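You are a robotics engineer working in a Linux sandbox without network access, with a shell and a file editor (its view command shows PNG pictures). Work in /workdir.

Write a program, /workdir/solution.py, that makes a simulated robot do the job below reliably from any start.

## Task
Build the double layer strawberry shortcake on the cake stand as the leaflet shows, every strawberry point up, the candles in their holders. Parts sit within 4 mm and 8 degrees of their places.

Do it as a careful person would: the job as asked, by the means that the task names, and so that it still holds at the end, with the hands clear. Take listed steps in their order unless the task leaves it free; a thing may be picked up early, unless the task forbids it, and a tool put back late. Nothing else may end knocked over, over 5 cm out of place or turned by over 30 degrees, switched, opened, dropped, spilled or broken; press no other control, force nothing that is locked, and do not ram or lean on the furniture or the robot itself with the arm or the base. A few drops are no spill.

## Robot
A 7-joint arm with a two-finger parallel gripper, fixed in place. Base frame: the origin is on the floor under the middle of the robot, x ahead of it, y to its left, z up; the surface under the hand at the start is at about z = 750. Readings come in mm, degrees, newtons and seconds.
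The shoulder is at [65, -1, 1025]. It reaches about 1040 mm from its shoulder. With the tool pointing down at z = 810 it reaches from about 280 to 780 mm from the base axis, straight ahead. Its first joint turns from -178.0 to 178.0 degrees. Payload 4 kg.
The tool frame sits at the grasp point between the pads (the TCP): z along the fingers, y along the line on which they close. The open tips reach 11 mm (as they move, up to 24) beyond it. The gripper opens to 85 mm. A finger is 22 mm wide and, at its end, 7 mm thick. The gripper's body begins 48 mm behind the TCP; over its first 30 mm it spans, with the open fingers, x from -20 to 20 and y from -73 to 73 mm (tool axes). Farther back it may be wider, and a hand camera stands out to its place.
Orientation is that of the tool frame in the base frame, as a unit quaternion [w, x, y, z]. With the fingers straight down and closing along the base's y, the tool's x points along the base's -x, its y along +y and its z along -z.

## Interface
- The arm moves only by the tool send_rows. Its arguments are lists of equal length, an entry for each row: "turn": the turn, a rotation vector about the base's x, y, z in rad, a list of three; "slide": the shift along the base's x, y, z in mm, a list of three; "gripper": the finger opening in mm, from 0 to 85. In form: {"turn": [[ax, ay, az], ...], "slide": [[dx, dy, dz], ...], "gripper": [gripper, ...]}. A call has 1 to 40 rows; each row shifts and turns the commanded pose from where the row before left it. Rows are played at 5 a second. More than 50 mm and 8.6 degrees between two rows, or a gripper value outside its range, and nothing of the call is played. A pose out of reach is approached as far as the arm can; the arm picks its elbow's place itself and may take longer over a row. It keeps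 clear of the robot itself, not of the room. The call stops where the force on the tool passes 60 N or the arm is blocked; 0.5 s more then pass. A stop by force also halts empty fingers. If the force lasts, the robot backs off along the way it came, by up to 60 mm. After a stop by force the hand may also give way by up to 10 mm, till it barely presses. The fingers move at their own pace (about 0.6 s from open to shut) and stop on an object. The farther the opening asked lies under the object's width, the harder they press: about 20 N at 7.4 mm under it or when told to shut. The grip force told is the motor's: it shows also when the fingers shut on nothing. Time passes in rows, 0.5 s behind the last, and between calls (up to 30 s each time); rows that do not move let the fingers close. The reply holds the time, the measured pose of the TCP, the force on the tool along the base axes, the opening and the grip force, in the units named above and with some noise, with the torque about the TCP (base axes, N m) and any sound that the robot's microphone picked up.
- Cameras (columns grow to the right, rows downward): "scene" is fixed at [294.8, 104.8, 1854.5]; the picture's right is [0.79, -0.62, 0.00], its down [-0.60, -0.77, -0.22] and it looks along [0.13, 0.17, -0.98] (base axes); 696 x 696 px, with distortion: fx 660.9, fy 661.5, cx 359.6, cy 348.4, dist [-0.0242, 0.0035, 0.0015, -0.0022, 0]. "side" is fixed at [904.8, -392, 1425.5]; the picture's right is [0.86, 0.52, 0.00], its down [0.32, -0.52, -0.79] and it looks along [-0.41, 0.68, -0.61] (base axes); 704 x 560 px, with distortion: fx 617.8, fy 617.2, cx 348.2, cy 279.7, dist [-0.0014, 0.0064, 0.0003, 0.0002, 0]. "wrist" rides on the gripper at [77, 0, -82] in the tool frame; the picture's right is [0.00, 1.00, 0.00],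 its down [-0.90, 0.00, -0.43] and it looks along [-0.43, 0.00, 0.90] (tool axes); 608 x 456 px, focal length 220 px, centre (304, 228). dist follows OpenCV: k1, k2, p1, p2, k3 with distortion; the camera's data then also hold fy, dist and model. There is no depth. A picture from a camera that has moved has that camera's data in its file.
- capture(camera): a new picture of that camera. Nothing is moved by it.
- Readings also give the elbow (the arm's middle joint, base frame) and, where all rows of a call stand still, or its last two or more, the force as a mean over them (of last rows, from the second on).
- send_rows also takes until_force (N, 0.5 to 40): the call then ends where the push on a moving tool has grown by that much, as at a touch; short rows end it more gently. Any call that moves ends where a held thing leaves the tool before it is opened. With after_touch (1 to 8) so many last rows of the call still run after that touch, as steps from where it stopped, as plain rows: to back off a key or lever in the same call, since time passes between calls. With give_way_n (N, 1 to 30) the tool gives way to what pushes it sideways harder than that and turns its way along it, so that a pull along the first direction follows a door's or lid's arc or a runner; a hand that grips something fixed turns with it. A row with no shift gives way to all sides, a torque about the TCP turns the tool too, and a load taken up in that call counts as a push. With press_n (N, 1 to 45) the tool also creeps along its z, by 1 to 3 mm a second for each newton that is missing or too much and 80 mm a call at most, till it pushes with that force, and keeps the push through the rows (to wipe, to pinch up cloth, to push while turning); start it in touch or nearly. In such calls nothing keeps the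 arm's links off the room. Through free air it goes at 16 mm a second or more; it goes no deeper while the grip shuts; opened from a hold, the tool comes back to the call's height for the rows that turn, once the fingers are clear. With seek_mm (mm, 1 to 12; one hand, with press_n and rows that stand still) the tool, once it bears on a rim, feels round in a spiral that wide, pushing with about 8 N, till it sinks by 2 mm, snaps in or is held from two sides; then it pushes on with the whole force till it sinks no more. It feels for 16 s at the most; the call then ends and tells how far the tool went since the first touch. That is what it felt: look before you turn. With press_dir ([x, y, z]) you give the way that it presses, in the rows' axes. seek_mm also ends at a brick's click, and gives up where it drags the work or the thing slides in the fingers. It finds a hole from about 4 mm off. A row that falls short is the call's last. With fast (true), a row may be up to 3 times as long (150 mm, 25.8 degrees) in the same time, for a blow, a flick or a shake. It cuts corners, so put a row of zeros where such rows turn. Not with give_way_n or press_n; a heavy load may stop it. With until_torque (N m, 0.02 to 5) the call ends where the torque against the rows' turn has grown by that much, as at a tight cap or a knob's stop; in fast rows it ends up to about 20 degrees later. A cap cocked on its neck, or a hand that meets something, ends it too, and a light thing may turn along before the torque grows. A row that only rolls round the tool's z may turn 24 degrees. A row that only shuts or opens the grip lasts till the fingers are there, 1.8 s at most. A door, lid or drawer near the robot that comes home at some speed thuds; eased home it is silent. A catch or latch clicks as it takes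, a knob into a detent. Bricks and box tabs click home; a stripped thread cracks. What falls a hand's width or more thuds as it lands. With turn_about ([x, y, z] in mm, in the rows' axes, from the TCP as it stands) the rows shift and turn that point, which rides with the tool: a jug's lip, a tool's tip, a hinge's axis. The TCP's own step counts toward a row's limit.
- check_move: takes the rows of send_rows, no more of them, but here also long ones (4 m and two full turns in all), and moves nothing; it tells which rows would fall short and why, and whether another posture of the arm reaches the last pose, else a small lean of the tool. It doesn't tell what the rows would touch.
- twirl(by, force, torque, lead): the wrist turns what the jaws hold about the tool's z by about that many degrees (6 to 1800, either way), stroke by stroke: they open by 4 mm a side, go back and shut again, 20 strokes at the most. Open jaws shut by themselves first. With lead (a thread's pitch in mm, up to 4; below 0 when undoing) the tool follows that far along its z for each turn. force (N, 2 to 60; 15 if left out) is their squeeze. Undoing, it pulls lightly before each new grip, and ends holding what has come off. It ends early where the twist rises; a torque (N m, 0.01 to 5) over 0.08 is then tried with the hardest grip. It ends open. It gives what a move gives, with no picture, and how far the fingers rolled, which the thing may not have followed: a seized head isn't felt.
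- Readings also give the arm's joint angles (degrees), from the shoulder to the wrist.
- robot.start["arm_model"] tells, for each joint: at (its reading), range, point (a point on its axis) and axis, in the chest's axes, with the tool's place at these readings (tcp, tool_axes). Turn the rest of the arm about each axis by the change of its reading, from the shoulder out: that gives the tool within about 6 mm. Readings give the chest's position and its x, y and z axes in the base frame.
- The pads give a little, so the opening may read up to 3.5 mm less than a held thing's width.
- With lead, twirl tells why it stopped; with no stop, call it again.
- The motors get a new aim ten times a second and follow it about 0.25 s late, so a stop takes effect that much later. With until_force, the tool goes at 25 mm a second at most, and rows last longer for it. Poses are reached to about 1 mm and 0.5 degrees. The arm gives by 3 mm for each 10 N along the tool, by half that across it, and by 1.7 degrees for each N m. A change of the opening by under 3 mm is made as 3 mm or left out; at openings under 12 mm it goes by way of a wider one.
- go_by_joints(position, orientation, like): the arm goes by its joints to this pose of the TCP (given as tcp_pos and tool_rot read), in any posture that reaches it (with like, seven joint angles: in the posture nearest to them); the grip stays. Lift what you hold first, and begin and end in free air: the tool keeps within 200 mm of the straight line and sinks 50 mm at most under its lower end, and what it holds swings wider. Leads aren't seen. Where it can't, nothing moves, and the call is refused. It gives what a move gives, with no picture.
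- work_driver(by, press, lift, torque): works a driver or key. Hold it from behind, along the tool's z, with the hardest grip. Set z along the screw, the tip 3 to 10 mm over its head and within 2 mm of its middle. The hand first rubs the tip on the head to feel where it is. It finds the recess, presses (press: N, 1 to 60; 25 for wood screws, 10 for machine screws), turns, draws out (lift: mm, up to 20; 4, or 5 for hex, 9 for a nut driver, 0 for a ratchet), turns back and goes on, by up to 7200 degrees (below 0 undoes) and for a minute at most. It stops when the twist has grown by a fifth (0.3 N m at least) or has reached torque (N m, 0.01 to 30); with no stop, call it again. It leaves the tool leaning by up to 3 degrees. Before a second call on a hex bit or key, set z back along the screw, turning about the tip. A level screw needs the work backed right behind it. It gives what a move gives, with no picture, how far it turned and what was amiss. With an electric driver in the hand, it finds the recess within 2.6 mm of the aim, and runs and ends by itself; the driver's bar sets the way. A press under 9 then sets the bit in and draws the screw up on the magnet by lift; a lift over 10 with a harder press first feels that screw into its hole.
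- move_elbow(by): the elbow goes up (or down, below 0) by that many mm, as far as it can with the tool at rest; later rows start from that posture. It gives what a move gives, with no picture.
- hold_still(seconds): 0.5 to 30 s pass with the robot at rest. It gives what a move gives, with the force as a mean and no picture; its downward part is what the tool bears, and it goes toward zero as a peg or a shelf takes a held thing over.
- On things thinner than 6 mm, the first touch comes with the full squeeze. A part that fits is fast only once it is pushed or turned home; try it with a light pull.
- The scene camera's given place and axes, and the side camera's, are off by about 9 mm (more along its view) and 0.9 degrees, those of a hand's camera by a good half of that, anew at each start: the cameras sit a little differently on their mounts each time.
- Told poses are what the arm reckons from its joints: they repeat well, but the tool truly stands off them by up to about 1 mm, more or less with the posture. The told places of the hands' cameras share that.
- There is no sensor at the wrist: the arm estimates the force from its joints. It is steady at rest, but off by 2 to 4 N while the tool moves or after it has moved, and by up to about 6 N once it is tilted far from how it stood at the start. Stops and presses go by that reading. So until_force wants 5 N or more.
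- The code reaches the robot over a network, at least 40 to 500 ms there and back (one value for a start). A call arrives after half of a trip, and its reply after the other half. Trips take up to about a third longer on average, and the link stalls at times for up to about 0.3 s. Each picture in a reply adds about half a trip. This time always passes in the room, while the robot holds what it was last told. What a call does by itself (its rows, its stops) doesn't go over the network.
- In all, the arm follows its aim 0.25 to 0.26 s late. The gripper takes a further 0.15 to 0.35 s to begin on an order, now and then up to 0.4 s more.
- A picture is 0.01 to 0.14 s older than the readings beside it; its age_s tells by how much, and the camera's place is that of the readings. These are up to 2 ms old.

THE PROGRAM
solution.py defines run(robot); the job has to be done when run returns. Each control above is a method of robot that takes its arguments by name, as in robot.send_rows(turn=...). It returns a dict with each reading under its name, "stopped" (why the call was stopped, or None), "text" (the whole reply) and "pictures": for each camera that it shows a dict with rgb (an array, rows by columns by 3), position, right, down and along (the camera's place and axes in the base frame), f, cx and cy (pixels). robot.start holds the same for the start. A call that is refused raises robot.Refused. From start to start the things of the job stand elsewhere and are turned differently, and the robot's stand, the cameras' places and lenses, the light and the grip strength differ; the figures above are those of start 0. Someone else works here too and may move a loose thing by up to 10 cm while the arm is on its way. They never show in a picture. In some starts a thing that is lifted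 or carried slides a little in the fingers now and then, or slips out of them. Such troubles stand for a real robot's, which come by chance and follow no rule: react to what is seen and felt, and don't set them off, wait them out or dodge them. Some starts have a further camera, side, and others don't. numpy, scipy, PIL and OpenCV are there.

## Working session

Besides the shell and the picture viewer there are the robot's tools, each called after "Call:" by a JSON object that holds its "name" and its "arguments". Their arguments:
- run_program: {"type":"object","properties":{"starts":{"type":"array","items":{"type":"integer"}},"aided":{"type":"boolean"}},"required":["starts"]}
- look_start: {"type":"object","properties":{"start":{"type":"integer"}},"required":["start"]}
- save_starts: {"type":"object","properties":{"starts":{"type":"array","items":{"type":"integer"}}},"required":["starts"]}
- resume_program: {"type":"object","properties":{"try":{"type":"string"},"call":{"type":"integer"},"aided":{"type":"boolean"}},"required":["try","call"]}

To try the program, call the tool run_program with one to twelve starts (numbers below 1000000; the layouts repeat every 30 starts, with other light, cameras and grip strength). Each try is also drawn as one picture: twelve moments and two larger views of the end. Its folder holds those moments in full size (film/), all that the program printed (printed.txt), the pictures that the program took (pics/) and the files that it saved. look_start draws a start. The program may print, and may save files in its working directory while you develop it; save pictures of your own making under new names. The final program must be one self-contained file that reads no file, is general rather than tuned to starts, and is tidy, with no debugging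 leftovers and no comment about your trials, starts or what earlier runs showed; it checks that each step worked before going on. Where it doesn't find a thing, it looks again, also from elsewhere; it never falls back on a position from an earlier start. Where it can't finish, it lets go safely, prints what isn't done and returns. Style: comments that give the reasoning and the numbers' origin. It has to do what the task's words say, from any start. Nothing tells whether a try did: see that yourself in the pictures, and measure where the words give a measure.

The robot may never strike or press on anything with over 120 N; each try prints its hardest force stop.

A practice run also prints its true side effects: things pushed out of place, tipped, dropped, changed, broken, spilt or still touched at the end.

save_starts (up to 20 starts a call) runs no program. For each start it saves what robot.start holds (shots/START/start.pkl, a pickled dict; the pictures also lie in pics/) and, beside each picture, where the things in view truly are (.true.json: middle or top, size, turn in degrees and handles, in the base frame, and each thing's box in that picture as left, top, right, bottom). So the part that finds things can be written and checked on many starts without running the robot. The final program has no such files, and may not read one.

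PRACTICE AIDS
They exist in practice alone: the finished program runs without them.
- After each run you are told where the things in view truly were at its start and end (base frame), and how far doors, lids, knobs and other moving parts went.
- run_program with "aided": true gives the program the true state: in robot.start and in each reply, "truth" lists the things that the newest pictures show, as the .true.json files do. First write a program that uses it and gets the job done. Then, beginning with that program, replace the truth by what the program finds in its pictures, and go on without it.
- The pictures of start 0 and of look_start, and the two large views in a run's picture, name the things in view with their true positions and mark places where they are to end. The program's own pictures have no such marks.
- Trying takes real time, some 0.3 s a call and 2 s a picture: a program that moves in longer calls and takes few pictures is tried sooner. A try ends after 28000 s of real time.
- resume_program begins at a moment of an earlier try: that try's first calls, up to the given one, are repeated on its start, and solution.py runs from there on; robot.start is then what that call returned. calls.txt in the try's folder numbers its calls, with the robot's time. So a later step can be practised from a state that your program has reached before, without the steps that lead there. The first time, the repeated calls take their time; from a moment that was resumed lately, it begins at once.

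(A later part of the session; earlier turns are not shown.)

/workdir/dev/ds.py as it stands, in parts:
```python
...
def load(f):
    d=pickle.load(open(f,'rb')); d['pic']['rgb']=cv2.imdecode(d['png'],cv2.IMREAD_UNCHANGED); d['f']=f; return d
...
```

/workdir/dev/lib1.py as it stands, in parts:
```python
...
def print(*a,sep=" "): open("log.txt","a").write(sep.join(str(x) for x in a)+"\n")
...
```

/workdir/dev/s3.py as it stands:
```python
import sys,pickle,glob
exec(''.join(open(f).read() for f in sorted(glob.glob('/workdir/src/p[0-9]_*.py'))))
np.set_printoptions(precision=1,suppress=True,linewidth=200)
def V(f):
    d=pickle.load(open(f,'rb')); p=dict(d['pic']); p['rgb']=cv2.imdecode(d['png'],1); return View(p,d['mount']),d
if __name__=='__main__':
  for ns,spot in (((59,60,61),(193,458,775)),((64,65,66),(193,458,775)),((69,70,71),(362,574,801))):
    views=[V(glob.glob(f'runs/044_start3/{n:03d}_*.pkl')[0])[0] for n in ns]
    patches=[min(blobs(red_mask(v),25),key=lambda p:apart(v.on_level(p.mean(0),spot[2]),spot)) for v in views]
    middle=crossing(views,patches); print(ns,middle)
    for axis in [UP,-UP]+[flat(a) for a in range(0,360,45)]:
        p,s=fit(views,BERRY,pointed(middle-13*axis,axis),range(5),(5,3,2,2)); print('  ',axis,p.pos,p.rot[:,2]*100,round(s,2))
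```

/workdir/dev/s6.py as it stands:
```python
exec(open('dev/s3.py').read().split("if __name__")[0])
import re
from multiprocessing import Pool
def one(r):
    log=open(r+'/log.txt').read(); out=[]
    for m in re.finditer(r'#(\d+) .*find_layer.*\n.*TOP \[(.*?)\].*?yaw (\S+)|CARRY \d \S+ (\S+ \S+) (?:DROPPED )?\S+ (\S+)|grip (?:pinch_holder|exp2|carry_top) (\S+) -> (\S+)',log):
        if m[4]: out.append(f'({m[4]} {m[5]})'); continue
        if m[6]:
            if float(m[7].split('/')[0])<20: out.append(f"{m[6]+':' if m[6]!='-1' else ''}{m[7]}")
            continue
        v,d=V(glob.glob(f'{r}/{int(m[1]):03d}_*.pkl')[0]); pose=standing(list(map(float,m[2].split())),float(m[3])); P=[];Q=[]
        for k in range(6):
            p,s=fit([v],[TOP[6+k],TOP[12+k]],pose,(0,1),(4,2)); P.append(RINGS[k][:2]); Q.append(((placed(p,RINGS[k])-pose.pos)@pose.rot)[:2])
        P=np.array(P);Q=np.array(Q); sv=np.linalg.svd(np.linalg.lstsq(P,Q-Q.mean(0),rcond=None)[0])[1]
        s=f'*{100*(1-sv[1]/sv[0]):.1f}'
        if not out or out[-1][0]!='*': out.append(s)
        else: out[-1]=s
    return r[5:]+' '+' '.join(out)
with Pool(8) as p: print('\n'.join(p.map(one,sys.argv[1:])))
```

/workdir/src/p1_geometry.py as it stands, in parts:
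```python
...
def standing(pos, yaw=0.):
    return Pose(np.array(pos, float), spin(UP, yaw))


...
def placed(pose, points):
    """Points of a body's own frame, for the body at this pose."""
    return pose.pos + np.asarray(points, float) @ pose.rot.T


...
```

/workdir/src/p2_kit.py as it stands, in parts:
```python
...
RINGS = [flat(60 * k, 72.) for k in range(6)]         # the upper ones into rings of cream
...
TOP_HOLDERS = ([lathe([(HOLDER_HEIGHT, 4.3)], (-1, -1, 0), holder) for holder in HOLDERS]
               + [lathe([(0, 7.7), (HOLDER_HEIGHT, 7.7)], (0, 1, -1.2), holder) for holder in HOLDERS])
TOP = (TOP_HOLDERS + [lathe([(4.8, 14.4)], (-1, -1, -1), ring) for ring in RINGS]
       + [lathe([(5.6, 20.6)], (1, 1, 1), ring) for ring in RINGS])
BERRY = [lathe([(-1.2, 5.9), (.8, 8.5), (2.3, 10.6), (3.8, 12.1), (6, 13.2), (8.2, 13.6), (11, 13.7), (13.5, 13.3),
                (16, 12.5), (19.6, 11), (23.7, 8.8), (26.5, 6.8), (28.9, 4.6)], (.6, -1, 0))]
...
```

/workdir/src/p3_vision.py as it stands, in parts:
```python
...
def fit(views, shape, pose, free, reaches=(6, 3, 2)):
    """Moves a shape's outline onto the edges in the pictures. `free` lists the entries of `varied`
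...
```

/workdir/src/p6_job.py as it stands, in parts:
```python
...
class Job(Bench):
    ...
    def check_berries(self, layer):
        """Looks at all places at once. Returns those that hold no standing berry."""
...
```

```bash
cd /workdir; python dev/s6.py runs/065_*; grep -c "> nudge" runs/065_*/log.txt | tr '\n' ' '; for s in 31 34 35 37 38 39 41 42 44 45 47; do echo $s $(grep "= error" runs/065_start$s/log.txt | awk '{printf "%s ",$3}'); done; python - <<'EOF'
import pickle,glob,cv2,numpy as np
ims=[]
for n in (38,47,59,62):
    f=glob.glob(f'/workdir/runs/065_start36/{n:03d}_*.pkl')[0]; im=cv2.imdecode(pickle.load(open(f,'rb'))['png'],1)[...,::-1]
    ims.append(cv2.resize(im[20:380,124:484],None,fx=1.4,fy=1.4,interpolation=cv2.INTER_CUBIC))
cv2.imwrite('/workdir/view/m.png',np.vstack([np.hstack(ims[:2]),np.hstack(ims[2:])]))
EOF
```

```text
065_start31 *0.4 11.5:13.9/12.4 13.3/7.8 *0.1
065_start34 *0.6 10.6:14.9/8.9 13.5/7.1 *0.1
065_start35 *0.4 10.6:14.0/14.0 12.3/9.0 *1.9
065_start36 *0.3 10.8:13.9/16.0 12.9/9.3 *5.0
065_start37 *0.6 10.6:14.9/12.2 13.2/9.0 *0.2
065_start38 *0.6 11.0:14.5/13.7 13.3/8.8 *1.0
065_start39 *0.2 11.0:14.5/11.8 13.1/7.2 *0.2
065_start41 *0.5 10.9:14.4/11.4 13.2/8.5 *2.7
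065_start42 *0.7 10.6:14.0/14.2 12.4/10.1 *1.8
065_start44 *0.5 11.3:14.5/18.6 12.9/9.3 *0.6
065_start45 *0.6 11.5:14.4/17.3 12.3/6.8 *0.4
065_start47 *0.5 10.6:14.4/13.7 12.8/7.7 *0.3
runs/065_start31/log.txt:5 runs/065_start34/log.txt:3 runs/065_start35/log.txt:5 runs/065_start36/log.txt:8 runs/065_start37/log.txt:6 runs/065_start38/log.txt:6 runs/065_start39/log.txt:5 runs/065_start41/log.txt:4 runs/065_start42/log.txt:4 runs/065_start44/log.txt:3 runs/065_start45/log.txt:2 runs/065_start47/log.txt:5 31 0.56 0.47 0.64 0.67 1.17 0.68 0.41 1.49 1.14 0.78 1.17 1.11 0.4 1.2
34 0.91 0.84 0.17 0.51 0.98 0.88 1.03 1.24 0.98 0.31 0.37 0.07 1.16 0.6
35 0.96 0.96 0.18 0.58 0.54 0.28 1.59 0.16 1.09 1.19 0.73 1.32 0.69 1.84 0.73
37 1.03 0.48 0.42 0.99 0.6 0.28 0.68 0.69 1.24 0.82 1.01 1.21 0.86 0.5
38 0.64 0.18 0.34 0.77 1.35 0.6 0.09 0.53 0.46 0.51 1.28 0.55 0.46 1.61
39 0.56 0.19 0.49 0.67 0.88 0.86 0.66 0.37 0.72 0.45 0.86 1.55 1.68 1.54
41 0.88 0.55 0.79 0.4 0.45 0.51 0.55 0.22 0.19 0.6 0.18 2.01 0.83 1.47 0.99
42 0.92 0.59 1.02 1.06 0.54 0.37 0.61 0.7 0.28 0.78 0.79 1.49 0.61 0.92
44 0.23 1.0 0.62 0.59 0.38 0.34 1.3 0.66 0.7 0.46 1.49 1.03 0.54 1.46
45 0.85 0.67 0.17 0.67 1.22 0.3 0.3 0.4 0.25 1.12 0.67 0.55 0.12 0.74
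47 1.17 0.47 0.51 0.84 0.71 0.29 0.93 0.1 2.17 0.44 0.62 0.33 0.77 1.57 1.18
```

View /workdir/view/m.png

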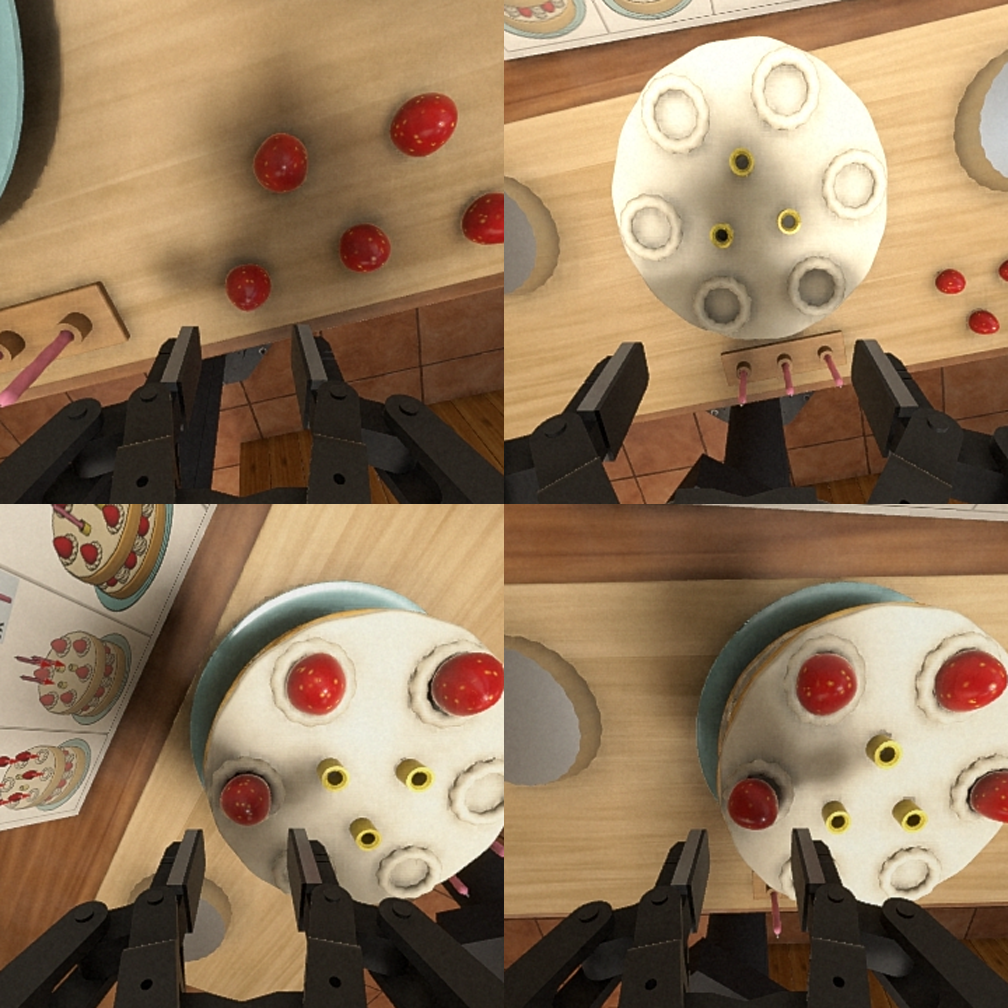

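```bash
cd /workdir; cat > dev/s10.py <<'EOF'
exec(open('dev/s3.py').read().split("if __name__")[0])
import re
num=lambda s:np.array(list(map(float,s.split())))
for r in sys.argv[1:]:
    log=open(r+'/log.txt').read(); blks=log.split('\n#')[1:]
    last=[b for b in blks if 'fit find_layer TOP' in b][-1]; m=re.search(r'fit find_layer TOP \[(.*?)\].*?yaw (\S+)',last); n=int(last.split()[0]); L=standing(num(m[1]),float(m[2]))
    v,d=V(glob.glob(f'{r}/{n:03d}_*.pkl')[0]); print(r,L.pos,[t['centre'] for t in d['truth'] if 'top' in t['name']])
    rings=[placed(fit([v],[TOP[6+k],TOP[12+k]],L,(0,1),(6,3,2))[0],RINGS[k]) for k in range(6)]
    print('  ring-nominal',np.array([(rings[k]-placed(L,RINGS[k]))[:2] for k in range(6)]).tolist().__repr__()[:0],*[(rings[k]-placed(L,RINGS[k]))[:2] for k in range(6)],'mean',(np.mean(rings,0)-L.pos)[:2],'holders',(fit([v],TOP_HOLDERS,L,(0,1),(4,2))[0].pos-L.pos)[:2])
    f=[f for f in sorted(glob.glob(r+'/*check_berries.pkl')) if int(f.split('/')[-1][:3])>n][0]; v,d=V(f)
    print('  berry-nominal',*[(fit([v],BERRY,standing(placed(L,RINGS[k])),(0,1),(4,2))[0].pos-placed(L,RINGS[k]))[:2] for k in range(6)])
EOF
python dev/s10.py runs/065_start{36,41,35,42,31,37}
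```

```text
runs/065_start36 [545.5 360.2 894.6] [[546.0, 360.0, 883.0]]
  ring-nominal  [-2.6  2.2] [-0.4  1.4] [1.5 0.5] [ 2.1 -3.4] [ 2.1 -0.2] [-1.2 -0.5] mean [0.2 0. ] holders [-0.2 -0.3]Traceback (most recent call last):
  File "/workdir/dev/s10.py", line 10, in <module>
    f=[f for f in sorted(glob.glob(r+'/*check_berries.pkl')) if int(f.split('/')[-1][:3])>n][0]; v,d=V(f)
      ~~~~~~~~~~~~~~~~~~~~~~~~~~~~~~~~~~~~~~~~~~~~~~~~~~~~~~~~~~~~~~~~~~~~~~~~~~~~~~~~~~~~~~^^^
IndexError: list index out of range
```

```bash
cd /workdir; sed -i "s/last=\[b for b in blks if 'fit find_layer TOP' in b\]\[-1\]/last=[b for b in blks if 'fit find_layer TOP' in b and '> fill' in b][0]/" dev/s10.py; python dev/s10.py runs/065_start{36,41,35,42,31,37}
```

```text
runs/065_start36 [545.4 364.2 894.6] [[546.0, 365.0, 883.0]]
  ring-nominal  [-3.   2.4] [-1.7  1. ] [ 1.5 -1.8] [ 2.7 -2.7] [ 1.4 -1.7] [-1.2  0.5] mean [-0.1 -0.4] holders [-0. -0.]
  berry-nominal [-1.8  1.4] [-0.5  0.4] [ 2.1 -2.3] [-0.4 -0.8] [-0.6 -1.2] [-1.  -0.5]
runs/065_start41 [547.1 364.7 894.7] [[548.0, 365.0, 883.0]]
  ring-nominal  [-1.2  1. ] [-0.6  0.5] [ 0.7 -0.7] [ 1.  -1.1] [ 0.6 -1.2] [-1.2  0.3] mean [-0.1 -0.2] holders [0.  0.1]
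  berry-nominal [0.  1.7] [-0.2  0.8] [ 0.9 -0.1] [ 0.3 -0.3] [-0.2 -0.8] [-0.1 -0.2]
runs/065_start35 [537.9 377.5 894.3] [[539.0, 379.0, 883.0]]
  ring-nominal  [-1.1  1. ] [-1.   0.2] [ 0.4 -0.9] [ 1.1 -0.9] [ 0.8 -0.8] [-0.6  0.6] mean [-0.  -0.1] holders [-0.   0.2]
  berry-nominal [-0.4  0.3] [-0.1 -0.5] [ 0.4 -0.6] [ 0.4 -0.9] [-0.6 -0.1] [-0.4 -0. ]
runs/065_start42 [548.6 366.1 895.3] [[548.0, 365.0, 883.0]]
  ring-nominal  [-0.8  0.2] [-0.1  0.4] [ 0.5 -0.1] [ 0.3 -0.5] [ 0.4 -0.9] [-1.  -0.4] mean [-0.1 -0.2] holders [-0.1  0.1]
  berry-nominal [0.5 1.2] [0.8 0.6] [0.9 0.8] [-0.4  0.8] [-0.6 -0.3] [-0.1 -0.1]
runs/065_start31 [545.  363.9 894.5] [[544.0, 365.0, 883.0]]
  ring-nominal  [-0.  0.] [-0.  -0.1] [ 0.1 -0.2] [-0.1  0.1] [ 0.3 -0.2] [-0.3  0.1] mean [-0. -0.] holders [0.2 0.3]
  berry-nominal [ 0.  -0.4] [-0.1  0.1] [-0.1  0.5] [-0.5  0.1] [-0.4 -0.2] [-0.6  0.6]
runs/065_start37 [569.1 346.8 895.1] [[569.0, 347.0, 883.0]]
  ring-nominal  [ 0.  -0.3] [ 0.1 -0. ] [0. 0.] [-0.4  0.2] [-0.  -0.3] [-0.4 -0.5] mean [-0.1 -0.1] holders [0.2 0.2]
  berry-nominal [ 0.3 -0.8] [0.1 0.1] [-0.4  0.5] [-0.9  0. ] [-0.8 -0.3] [0.  0.1]
```

```bash
cd /workdir; sed -n '/^def experiment/,$p' runs/059_start5/solution.py | cut -c1-240; for r in runs/059_*; do tail -22 $r/log.txt | cut -c1-260; cat $r/printed.txt; done
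```

```text
def experiment(robot):
    try: exp2(robot)
    except Exception: LOG(traceback.format_exc())
def exp2(robot):
    job=Job(robot); hand=job.hand; job.survey()
    job.top=job.find_layer(TOP,job.top,120,[job.tins[1][2]+LAYER_THICKNESS])
    azimuth=facing(yaw_of(job.top)+30,job.top.pos,120); own=azimuth-yaw_of(job.top); rot=pointing(own,8)
    grasp=Pose(flat(own,14.5)+3.4*UP-TIP*rot[:,2],rot)
    job.travel(shifted(chain(job.top,grasp),25*UP),9.); start=job.top; job.look()
    hand.move(chain(start,grasp),50.); hand.settle(chain(start,grasp))
    def see(tag):
        job.look(); T=[t for t in PROXY.truth if 'top' in t['name']]; exp=chain(hand.pose,inverse(grasp))
        o=f"{(np.array(T[0]['centre'])-placed(exp,-12*UP))@exp.rot@spin(UP,own)} tilt {T[0]['tilt']} vs {tilt_of(exp):.0f} yaw {T[0]['yaw']}" if T else ''
        LOG('HANG',tag,f"w{hand.width}/{hand.squeeze}",hand.readings['force'],o)
    for order in (15.,16.5,18.,19.,20.):
        o=[]; hand.grip(order,1); o.append(f'{hand.width}/{hand.squeeze}')
        for k in range(8):
            hand.wait(.5); o.append(f'{hand.width}/{hand.squeeze}')
        LOG('PINCH',order,' '.join(o)); see('spread')
        if order>17:
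            path=[chain(rolled(start,azimuth,62,8*s),grasp) for s in ease(10)]
            hand.follow(path); see('rolled'); hand.follow(path[::-1]+[chain(start,grasp)])
        hand.release(9); hand.wait(2.)
    hand.move(backed(hand.pose,30),60.)
    job.find_layer(TOP,job.top,120,[job.tins[1][2]+LAYER_THICKNESS])
#18 c84 t174 see [768.7, 180.8, 862.6] w18.5/0.0 F [-0.6, 0.0, 0.8]
HANG rolled w18.5/0.0 [-0.6, 0.0, 0.8] [-1.  -0.1 -7.7] tilt 0 vs 8 yaw -35.0
  grip exp2 9.0 -> 9.2/0.4 Fz 3.6
  grip exp2 -1 -> 9.2/0.6 Fz 3.7
  grip exp2 20.0 -> 20.0/0.1 Fz 5.7
  grip exp2 -1 -> 20.0/0.1 Fz 5.2
  grip exp2 -1 -> 20.0/0.0 Fz 7.5
  grip exp2 -1 -> 20.0/0.0 Fz 5.3
  grip exp2 -1 -> 20.0/0.1 Fz 6.4
  grip exp2 -1 -> 20.0/0.1 Fz 6.3
  grip exp2 -1 -> 20.0/0.1 Fz 5.2
  grip exp2 -1 -> 20.0/0.0 Fz 7.5
  grip exp2 -1 -> 20.0/0.1 Fz 5.2
PINCH 20.0 20.0/0.1 20.0/0.1 20.0/0.0 20.0/0.0 20.0/0.1 20.0/0.1 20.0/0.1 20.0/0.0 20.0/0.1
#19 c97 t195 see [778.4, 179.5, 857.4] w20.0/0.1 F [0.3, 0.7, 5.2]
HANG spread w20.0/0.1 [0.3, 0.7, 5.2] [-3.  -0.8 -4.8] tilt 0 vs 0 yaw -34.0
#20 c99 t198 see [768.4, 181.1, 861.0] w20.0/0.1 F [-0.2, -0.4, -1.2]
HANG rolled w20.0/0.1 [-0.2, -0.4, -1.2] [-4.4 -0.8 -5.6] tilt 0 vs 8 yaw -34.0
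  grip exp2 9.0 -> 9.9/0.1 Fz 3.8
  grip exp2 -1 -> 9.9/0.6 Fz 3.6
#21 c105 t212 find_layer [720.0, 169.7, 932.1] w85.1/0.1 F [0.0, 0.1, 2.4]
    fit find_layer TOP [760.7 181.2 828.6] moved [ 0. -0.  0.] yaw -33.9 tilt 0.0 share 0.80 | vs truth [0.7 0.2 1.6] tilt 0 yaw -34.0
#18 c84 t159 see [757.6, 194.3, 860.8] w18.3/0.0 F [-0.4, -0.9, -5.6]
HANG rolled w18.3/0.0 [-0.4, -0.9, -5.6] [ 2.6  0.6 -5.4] tilt 0 vs 8 yaw -35.0
  grip exp2 9.0 -> 9.3/0.4 Fz 1.6
  grip exp2 -1 -> 9.3/0.2 Fz 1.5
  grip exp2 20.0 -> 20.1/0.0 Fz 5.2
  grip exp2 -1 -> 20.1/0.0 Fz 5.4
  grip exp2 -1 -> 20.1/0.1 Fz 5.4
  grip exp2 -1 -> 20.1/0.0 Fz 3.5
  grip exp2 -1 -> 20.1/0.1 Fz 5.3
  grip exp2 -1 -> 20.1/0.0 Fz 5.3
  grip exp2 -1 -> 20.1/0.0 Fz 4.2
  grip exp2 -1 -> 20.1/0.1 Fz 5.3
  grip exp2 -1 -> 20.1/0.0 Fz 4.2
PINCH 20.0 20.1/0.0 20.1/0.0 20.1/0.1 20.1/0.0 20.1/0.1 20.1/0.0 20.1/0.0 20.1/0.1 20.1/0.0
#19 c97 t178 see [767.8, 193.6, 858.8] w20.1/0.0 F [-0.3, 0.0, 4.2]
HANG spread w20.1/0.0 [-0.3, 0.0, 4.2] [-1.   0.3 -5. ] tilt 0 vs 0 yaw -34.0
#20 c99 t181 see [759.0, 193.7, 861.0] w19.5/0.1 F [-0.8, -0.4, -2.8]
HANG rolled w19.5/0.1 [-0.8, -0.4, -2.8] [-2.7  0.7 -4.9] tilt 0 vs 8 yaw -35.0
  grip exp2 9.0 -> 9.9/0.2 Fz 3.4
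  grip exp2 -1 -> 9.9/0.5 Fz 3.0
#21 c105 t194 find_layer [710.3, 182.5, 931.1] w85.2/0.1 F [-0.1, 0.1, -1.6]
    fit find_layer TOP [750.9 194.5 827.8] moved [-0.  0.  0.] yaw -33.9 tilt 0.0 share 0.77 | vs truth [-1.1 -0.5 -0.2] tilt 0 yaw -34.0
```

```bash
cd /workdir; for d in $(ls -d runs/0[0-4]*_* ); do n=$(grep -c "" $d/solution.py); h=$(grep -i -m3 "two holders\|pair\|13\.5\|62\b" $d/solution.py | cut -c1-110 | tr '\n' '|'); echo "${d:5} $n $h"; done | cut -c1-260 | head -60
```

```text
002_start0 62 
003_start0 64         p=O+rt*u+up*(v+62)+nn*30|
004_start0 61 
005_start0 66     R=pose(55,20); c=np.array([767,181])-13.5*np.array([np.cos(np.radians(55)),np.sin(np.radians(55))])|
006_start0 59     R=pose(55,17); c=np.array([767,181])-13.5*np.array([np.cos(np.radians(55)),np.sin(np.radians(55))])|
007_start0 68     for gl in [62,59,56]:|
008_start0 64 
009_start0 63 
010_start0 63     R=pose(55,10); c=np.array([767,181,0])-pol(13.5,55)|
011_start0 68 
012_start0 70 
013_start0 77     R=pose(az,tl); c=T+pol(13.5,az)|
014_start0 91     R=pose(az,tl); c=T+pol(13.5,az)|
015_start0 96     R=pose(az,tl); c=T+pol(13.5,az)|    for g in [62.5,59.5,56.5,53.5,50.5,47.5]:|
016_start0 85 
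017_start0 98     C=np.array([546.5,359,0]); S=np.array([547,365,0.]); z=824.5+3+ext(62)|    for g in [68,65,62,59]:|
018_start1 147     H=Hand(robot); T=robot.start['truth']; S=np.array(find(T,'stand')['centre']); board=762.; kit=find(T,'stan|    surf=board+66; over(H,S,board+62); T=H.look('stand'); |        q=at(S+flat(a+dyaw,80),board+62.5+2.5+23.8); Q=pointing(az+dyaw)|
019_start11 148     H=Hand(robot); T=robot.start['truth']; S=np.array(find(T,'stand')['centre']); board=762.; kit=find(T,'stan|    surf=board+66; over(H,S,board+62); T=H.look('stand'); |        q=at(S+flat(a+dyaw,80),board+62.5+2.5+23.8); Q=pointing(az+dyaw)|
019_start13 148     H=Hand(robot); T=robot.start['truth']; S=np.array(find(T,'stand')['centre']); board=762.; kit=find(T,'stan|    surf=board+66; over(H,S,board+62); T=H.look('stand'); |        q=at(S+flat(a+dyaw,80),board+62.5+2.5+23.8); Q=pointing(az+dyaw)|
019_start2 148     H=Hand(robot); T=robot.start['truth']; S=np.array(find(T,'stand')['centre']); board=762.; kit=find(T,'stan|    surf=board+66; over(H,S,board+62); T=H.look('stand'); |        q=at(S+flat(a+dyaw,80),board+62.5+2.5+23.8); Q=pointing(az+dyaw)|
019_start3 148     H=Hand(robot); T=robot.start['truth']; S=np.array(find(T,'stand')['centre']); board=762.; kit=find(T,'stan|    surf=board+66; over(H,S,board+62); T=H.look('stand'); |        q=at(S+flat(a+dyaw,80),board+62.5+2.5+23.8); Q=pointing(az+dyaw)|
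019_start4 148     H=Hand(robot); T=robot.start['truth']; S=np.array(find(T,'stand')['centre']); board=762.; kit=find(T,'stan|    surf=board+66; over(H,S,board+62); T=H.look('stand'); |        q=at(S+flat(a+dyaw,80),board+62.5+2.5+23.8); Q=pointing(az+dyaw)|
019_start5 148     H=Hand(robot); T=robot.start['truth']; S=np.array(find(T,'stand')['centre']); board=762.; kit=find(T,'stan|    surf=board+66; over(H,S,board+62); T=H.look('stand'); |        q=at(S+flat(a+dyaw,80),board+62.5+2.5+23.8); Q=pointing(az+dyaw)|
019_start6 148     H=Hand(robot); T=robot.start['truth']; S=np.array(find(T,'stand')['centre']); board=762.; kit=find(T,'stan|    surf=board+66; over(H,S,board+62); T=H.look('stand'); |        q=at(S+flat(a+dyaw,80),board+62.5+2.5+23.8); Q=pointing(az+dyaw)|
019_start7 148     H=Hand(robot); T=robot.start['truth']; S=np.array(find(T,'stand')['centre']); board=762.; kit=find(T,'stan|    surf=board+66; over(H,S,board+62); T=H.look('stand'); |        q=at(S+flat(a+dyaw,80),board+62.5+2.5+23.8); Q=pointing(az+dyaw)|
020_start11 97     H=Hand(robot); T=robot.start['truth']; S=np.array(find(T,'stand')['centre']); board=762.; kit=find(T,'stan|        piv=at(U-flat(az,62),board+28); path=[(lambda a,b:(a+2*UP*min(1,4*s),b))(*rolled(p,R,piv,az,26*s)) for|
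020_start13 97     H=Hand(robot); T=robot.start['truth']; S=np.array(find(T,'stand')['centre']); board=762.; kit=find(T,'stan|        piv=at(U-flat(az,62),board+28); path=[(lambda a,b:(a+2*UP*min(1,4*s),b))(*rolled(p,R,piv,az,26*s)) for|
020_start5 97     H=Hand(robot); T=robot.start['truth']; S=np.array(find(T,'stand')['centre']); board=762.; kit=find(T,'stan|        piv=at(U-flat(az,62),board+28); path=[(lambda a,b:(a+2*UP*min(1,4*s),b))(*rolled(p,R,piv,az,26*s)) for|
021_start11 97     H=Hand(robot); T=robot.start['truth']; S=np.array(find(T,'stand')['centre']); board=762.; kit=find(T,'stan|        piv=at(U-flat(az,62),board+28); path=[(lambda a,b:(a+2*UP*min(1,4*s),b))(*rolled(p,R,piv,az,26*s)) for|
021_start13 97     H=Hand(robot); T=robot.start['truth']; S=np.array(find(T,'stand')['centre']); board=762.; kit=find(T,'stan|        piv=at(U-flat(az,62),board+28); path=[(lambda a,b:(a+2*UP*min(1,4*s),b))(*rolled(p,R,piv,az,26*s)) for|
022_start13 78         for g in (62.5,59.5,56.5,53.5,50.5,47.5,45,29.5,26.5,45,26.5,45,26.5,45,25,45,25,72): order(g,s); s=-s|    for g in (62.5,59.5,56.5,53.5,50.5,47.5,45,29.5,26.5,45,26.5,45,26.5,45,25,45,25,72): order(g,0)|
023_start13 82     H=Hand(robot); T=robot.start['truth']; S=np.array(find(T,'stand')['centre']); board=762.; kit=find(T,'stan|
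024_start11 91     H=Hand(robot); T=robot.start['truth']; S=np.array(find(T,'stand')['centre']); board=762.|    print('single'); a=t['yaw']+90; R=pointing(a,5); H.opening=26.; z=at(U+flat(a,27),board+68.5+1)-R[:,2]*24;|
024_start13 91     H=Hand(robot); T=robot.start['truth']; S=np.array(find(T,'stand')['centre']); board=762.|    print('single'); a=t['yaw']+90; R=pointing(a,5); H.opening=26.; z=at(U+flat(a,27),board+68.5+1)-R[:,2]*24;|
024_start7 91     H=Hand(robot); T=robot.start['truth']; S=np.array(find(T,'stand')['centre']); board=762.|    print('single'); a=t['yaw']+90; R=pointing(a,5); H.opening=26.; z=at(U+flat(a,27),board+68.5+1)-R[:,2]*24;|
025_start13 94     H=Hand(robot); T=robot.start['truth']; S=np.array(find(T,'stand')['centre']); board=762.|        piv=at(U-flat(az,62),board+28); path=[(lambda a,b:(a+1*UP*min(1,4*s),b))(*rolled(p,R,piv,az,45*s)) for|
025_start5 94     H=Hand(robot); T=robot.start['truth']; S=np.array(find(T,'stand')['centre']); board=762.|        piv=at(U-flat(az,62),board+28); path=[(lambda a,b:(a+1*UP*min(1,4*s),b))(*rolled(p,R,piv,az,45*s)) for|
026_start13 77 
027_start11 100     H=Hand(robot); T=robot.start['truth']; S=np.array(find(T,'stand')['centre']); board=762.|        piv=at(U-flat(az,62),board+28); path=[(lambda a,b:(a+UP*(min(1,4*s)+10*max(0,3*s-2)**2),b))(*rolled(p,|
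027_start13 100     H=Hand(robot); T=robot.start['truth']; S=np.array(find(T,'stand')['centre']); board=762.|        piv=at(U-flat(az,62),board+28); path=[(lambda a,b:(a+UP*(min(1,4*s)+10*max(0,3*s-2)**2),b))(*rolled(p,|
028_start11 96     H=Hand(robot); T=robot.start['truth']; S=np.array(find(T,'stand')['centre']); board=762.|        piv=at(U-flat(az,62),board+28); path=[(lambda a,b:(a+UP*(min(1,4*s)+10*max(0,3*s-2)**2),b))(*rolled(p,|
029_start11 97     H=Hand(robot); T=robot.start['truth']; S=np.array(find(T,'stand')['centre']); board=762.|        piv=at(U-flat(az,62),board+28); path=[(lambda a,b:(a+UP*(min(1,4*s)+8*max(0,3*s-2)**2),b))(*rolled(p,R|
030_start11 84     H=Hand(robot); T=robot.start['truth']; S=np.array(find(T,'stand')['centre']); board=762.|
031_start11 97     H=Hand(robot); T=robot.start['truth']; S=np.array(find(T,'stand')['centre']); board=762.; kit=find(T,'stan|
032_start11 86     H=Hand(robot); T=robot.start['truth']; S=np.array(find(T,'stand')['centre']); board=762.; kit=find(T,'stan|
032_start4 86     H=Hand(robot); T=robot.start['truth']; S=np.array(find(T,'stand')['centre']); board=762.; kit=find(T,'stan|
032_start7 86     H=Hand(robot); T=robot.start['truth']; S=np.array(find(T,'stand')['centre']); board=762.; kit=find(T,'stan|
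033_start11 90     H=Hand(robot); T=robot.start['truth']; S=np.array(find(T,'stand')['centre']); board=762.; kit=find(T,'stan|
033_start7 90     H=Hand(robot); T=robot.start['truth']; S=np.array(find(T,'stand')['centre']); board=762.; kit=find(T,'stan|
034_start11 91     H=Hand(robot); T=robot.start['truth']; S=np.array(find(T,'stand')['centre']); board=762.; kit=find(T,'stan|
035_start2 81     H=Hand(robot); T=robot.start['truth']; S=np.array(find(T,'stand')['centre']); board=762.; kit=find(T,'stan|    q=at(S+flat(a+dyaw,80),board+62.5+2.5+23.8); Q=pointing(az+dyaw)|    H.move(at(q,p[2]+7),Q,speed=70); H.move(q+UP,Q,speed=20); H.gr
036_start13 80     H=Hand(robot); T=robot.start['truth']; S=np.array(find(T,'stand')['centre']); board=762.; kit=find(T,'stan|    q=at(S+flat(a+dyaw,80),board+62.5+2.5+23.8); Q=pointing(az+dyaw)|    H.move(at(q,p[2]+7),Q,speed=70); H.move(q+UP,Q,speed=20); H.g
036_start2 80     H=Hand(robot); T=robot.start['truth']; S=np.array(find(T,'stand')['centre']); board=762.; kit=find(T,'stan|    q=at(S+flat(a+dyaw,80),board+62.5+2.5+23.8); Q=pointing(az+dyaw)|    H.move(at(q,p[2]+7),Q,speed=70); H.move(q+UP,Q,speed=20); H.gr
036_start5 80     H=Hand(robot); T=robot.start['truth']; S=np.array(find(T,'stand')['centre']); board=762.; kit=find(T,'stan|    q=at(S+flat(a+dyaw,80),board+62.5+2.5+23.8); Q=pointing(az+dyaw)|    H.move(at(q,p[2]+7),Q,speed=70); H.move(q+UP,Q,speed=20); H.gr
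036_start6 80     H=Hand(robot); T=robot.start['truth']; S=np.array(find(T,'stand')['centre']); board=762.; kit=find(T,'stan|    q=at(S+flat(a+dyaw,80),board+62.5+2.5+23.8); Q=pointing(az+dyaw)|    H.move(at(q,p[2]+7),Q,speed=70); H.move(q+UP,Q,speed=20); H.gr
037_start3 905 TIN_RADIUS = 62.          # each layer waits on an upturned tin that stands loose on the board|    """A round part, from its (height, radius) pairs."""|BERRY = [lathe([(-1.2, 5.9), (.8, 8.5), (2.3, 10.6), (3.8, 12.1), (6, 13.2), (8.2, 13.6), (11
038_start11 937 TIN_RADIUS = 62.          # each layer waits on an upturned tin that stands loose on the board|    """A round part, from its (height, radius) pairs."""|BERRY = [lathe([(-1.2, 5.9), (.8, 8.5), (2.3, 10.6), (3.8, 12.1), (6, 13.2), (8.2, 13.6), (1
038_start3 937 TIN_RADIUS = 62.          # each layer waits on an upturned tin that stands loose on the board|    """A round part, from its (height, radius) pairs."""|BERRY = [lathe([(-1.2, 5.9), (.8, 8.5), (2.3, 10.6), (3.8, 12.1), (6, 13.2), (8.2, 13.6), (11
038_start5 937 TIN_RADIUS = 62.          # each layer waits on an upturned tin that stands loose on the board|    """A round part, from its (height, radius) pairs."""|BERRY = [lathe([(-1.2, 5.9), (.8, 8.5), (2.3, 10.6), (3.8, 12.1), (6, 13.2), (8.2, 13.6), (11
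039_start3 920 TIN_RADIUS = 62.          # each layer waits on an upturned tin that stands loose on the board|    """A round part, from its (height, radius) pairs."""|BERRY = [lathe([(-1.2, 5.9), (.8, 8.5), (2.3, 10.6), (3.8, 12.1), (6, 13.2), (8.2, 13.6), (11
```

```bash
cd /workdir && wc -l src/*.py && cat src/p1_geometry.py src/p2_kit.py
```

```text
  148 src/a1.py
   93 src/p1_geometry.py
   78 src/p2_kit.py
  253 src/p3_vision.py
  200 src/p4_hand.py
  298 src/p5_bench.py
  517 src/p6_job.py
 1587 total
import contextlib
import itertools
from collections import namedtuple

import cv2
import numpy as np
from scipy import ndimage
from scipy.optimize import least_squares
from scipy.spatial.transform import Rotation

# ---------------------------------------------------------------------------------------------
# Geometry. Lengths are in mm, angles in degrees, forces in N, all in the base frame.
# ---------------------------------------------------------------------------------------------

UP = np.array([0., 0., 1.])
Pose = namedtuple('Pose', 'pos rot')


def flat(azimuth, length=1.):
    """The level vector of this direction and length."""
    return length * np.array([np.cos(np.radians(azimuth)), np.sin(np.radians(azimuth)), 0.])


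def azimuth_of(vector):
    return np.degrees(np.arctan2(vector[1], vector[0]))


def wrap(angle, period=360.):
    return (angle + period / 2) % period - period / 2


def at(point, z):
    """The point, moved to the height z."""
    return np.array([point[0], point[1], z], float)


def apart(a, b):
    """The distance of two points as seen from above."""
    return float(np.hypot(a[0] - b[0], a[1] - b[1]))


def spin(axis, angle):
    return Rotation.from_rotvec(np.radians(angle) * np.asarray(axis, float)).as_matrix()


def standing(pos, yaw=0.):
    return Pose(np.array(pos, float), spin(UP, yaw))


def pointed(pos, axis):
    """A pose of a round thing whose own z lies along `axis`."""
    return Pose(pos, spin(flat(azimuth_of(axis) + 90), np.degrees(np.arctan2(np.hypot(*axis[:2]), axis[2]))))


def yaw_of(pose):
    return azimuth_of(pose.rot[:, 0])


def tilt_of(pose):
    return np.degrees(np.arccos(np.clip(pose.rot[2, 2], -1, 1)))


def placed(pose, points):
    """Points of a body's own frame, for the body at this pose."""
    return pose.pos + np.asarray(points, float) @ pose.rot.T


def chain(outer, inner):
    return Pose(placed(outer, inner.pos), outer.rot @ inner.rot)


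def inverse(pose):
    return Pose(-pose.pos @ pose.rot, pose.rot.T)


def turned(pose, rot, pivot):
    return Pose(pivot + rot @ (pose.pos - pivot), rot @ pose.rot)


def shifted(pose, by):
    return Pose(pose.pos + by, pose.rot)


def between(start, end, share):
    turn = Rotation.from_matrix(end.rot @ start.rot.T).as_rotvec(degrees=True)
    return Pose(start.pos + (end.pos - start.pos) * share, spin(turn, share) @ start.rot)


def varied(pose, change):
    """The pose, shifted by change[:3] and turned by change[3:] along and about its own axes."""
    return chain(pose, Pose(change[:3], spin(change[3:], 1.)))


# ---------------------------------------------------------------------------------------------
# The kit. Sizes were measured in calibrated hand-camera pictures and by touch. Where a thing
# stands, and how high the board lies, is never assumed: that is looked up in every run.
# ---------------------------------------------------------------------------------------------

STAND_RADIUS = 122.7
RIM_HEIGHT = 28.7         # the stand's rim, above the board
DISH_HEIGHT = 24.2        # the floor of its dish, above the board
TIN_RADIUS = 62.          # each layer waits on an upturned tin that stands loose on the board
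TIN_HEIGHT = 28.
LAYER_RADIUS = 97.5
LAYER_THICKNESS = 38.     # a layer's frame sits in the middle of its upper face
PEAK_HEIGHT = 32.6        # the cream peaks of the bottom layer, which carry the top layer
HOLDER_HEIGHT = 14.2
BERRY_WIDTH = 27.4
CANDLE_FOOT = 9.          # above the board, while the candle stands in its socket
SOCKET_DEPTH = 13.        # so much of it is hidden there, and again in its holder

PEAKS = [flat(22.5 + 45 * k, 80.) for k in range(8)]
GAPS = [flat(45 * k, 76.) for k in range(8)]          # the lower berries go between the peaks
RINGS = [flat(60 * k, 72.) for k in range(6)]         # the upper ones into rings of cream
HOLDERS = [flat(90 + 120 * k, 27.) for k in range(3)]

# A shape is a list of convex parts. `contrast` is the mix of red, green and blue that is higher
# inside the part's outline than outside it, or None where the light decides which side is darker.
Part = namedtuple('Part', 'cloud contrast')


def lathe(profile, contrast, centre=np.zeros(3), steps=36):
    """A round part, from its (height, radius) pairs."""
    angles = np.linspace(0, 360, steps, endpoint=False)
    return Part(np.array([centre + flat(a, r) + z * UP for z, r in profile for a in angles]), contrast)


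STAND = [lathe([(RIM_HEIGHT, STAND_RADIUS)], (-1, 0, 1), steps=120)]
BOTTOM = ([lathe([(3.4, 15.5), (30.4, 10.2)], None, 1.007 * peak) for peak in PEAKS]
          + [lathe([(10., 37.3)], None, steps=60)])   # the mound of cream in the middle
TOP_HOLDERS = ([lathe([(HOLDER_HEIGHT, 4.3)], (-1, -1, 0), holder) for holder in HOLDERS]
               + [lathe([(0, 7.7), (HOLDER_HEIGHT, 7.7)], (0, 1, -1.2), holder) for holder in HOLDERS])
TOP = (TOP_HOLDERS + [lathe([(4.8, 14.4)], (-1, -1, -1), ring) for ring in RINGS]
       + [lathe([(5.6, 20.6)], (1, 1, 1), ring) for ring in RINGS])
BERRY = [lathe([(-1.2, 5.9), (.8, 8.5), (2.3, 10.6), (3.8, 12.1), (6, 13.2), (8.2, 13.6), (11, 13.7), (13.5, 13.3),
                (16, 12.5), (19.6, 11), (23.7, 8.8), (26.5, 6.8), (28.9, 4.6)], (.6, -1, 0))]
# A candle's frame sits at its foot. Besides the whole of it, there is what stands out of a socket
# or holder, and what stands out of the fingers.
CANDLE = [lathe([(0, 2.), (3, 3.8), (65.5, 3.8), (68.5, 2.)], (1, -2, 1), steps=24)]
CANDLE_TOP = [lathe([(SOCKET_DEPTH, 3.85), (65.5, 3.8), (68.5, 2.)], (1, -2, 1), steps=24)]
CANDLE_END = [lathe([(0, 2.), (3, 3.8), (28, 3.8)], (1, -2, 1), steps=24)]

# What a layer is nudged by: its knobs, their width, and how high above the layer the tips meet them.
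# The friction radius follows from how far pushes of known length turn it.
Knobs = namedtuple('Knobs', 'spots width height friction_radius')
BY_PEAKS = Knobs(PEAKS, 26.5, 8., 82.)
BY_HOLDERS = Knobs(HOLDERS, 15.4, 6., 59.)


class Layer:
    """A sponge layer, and where it was last seen. It serves wherever a pose does."""

    def __init__(self, shape, period, places, knobs):
        self.shape = shape
        self.period = period    # it looks the same after a turn by so much
        self.places = places    # of its berries
        self.knobs = knobs
        self.pos = self.rot = None
        self.tin = None         # the middle of its tin's upper face
        self.touched = False    # until it is, it lies right over that tin

    @property
    def pose(self):
        return Pose(self.pos, self.rot)

    def note(self, pose):
        self.pos, self.rot = pose
        if not self.touched:
            self.tin = self.pos - LAYER_THICKNESS * UP
```

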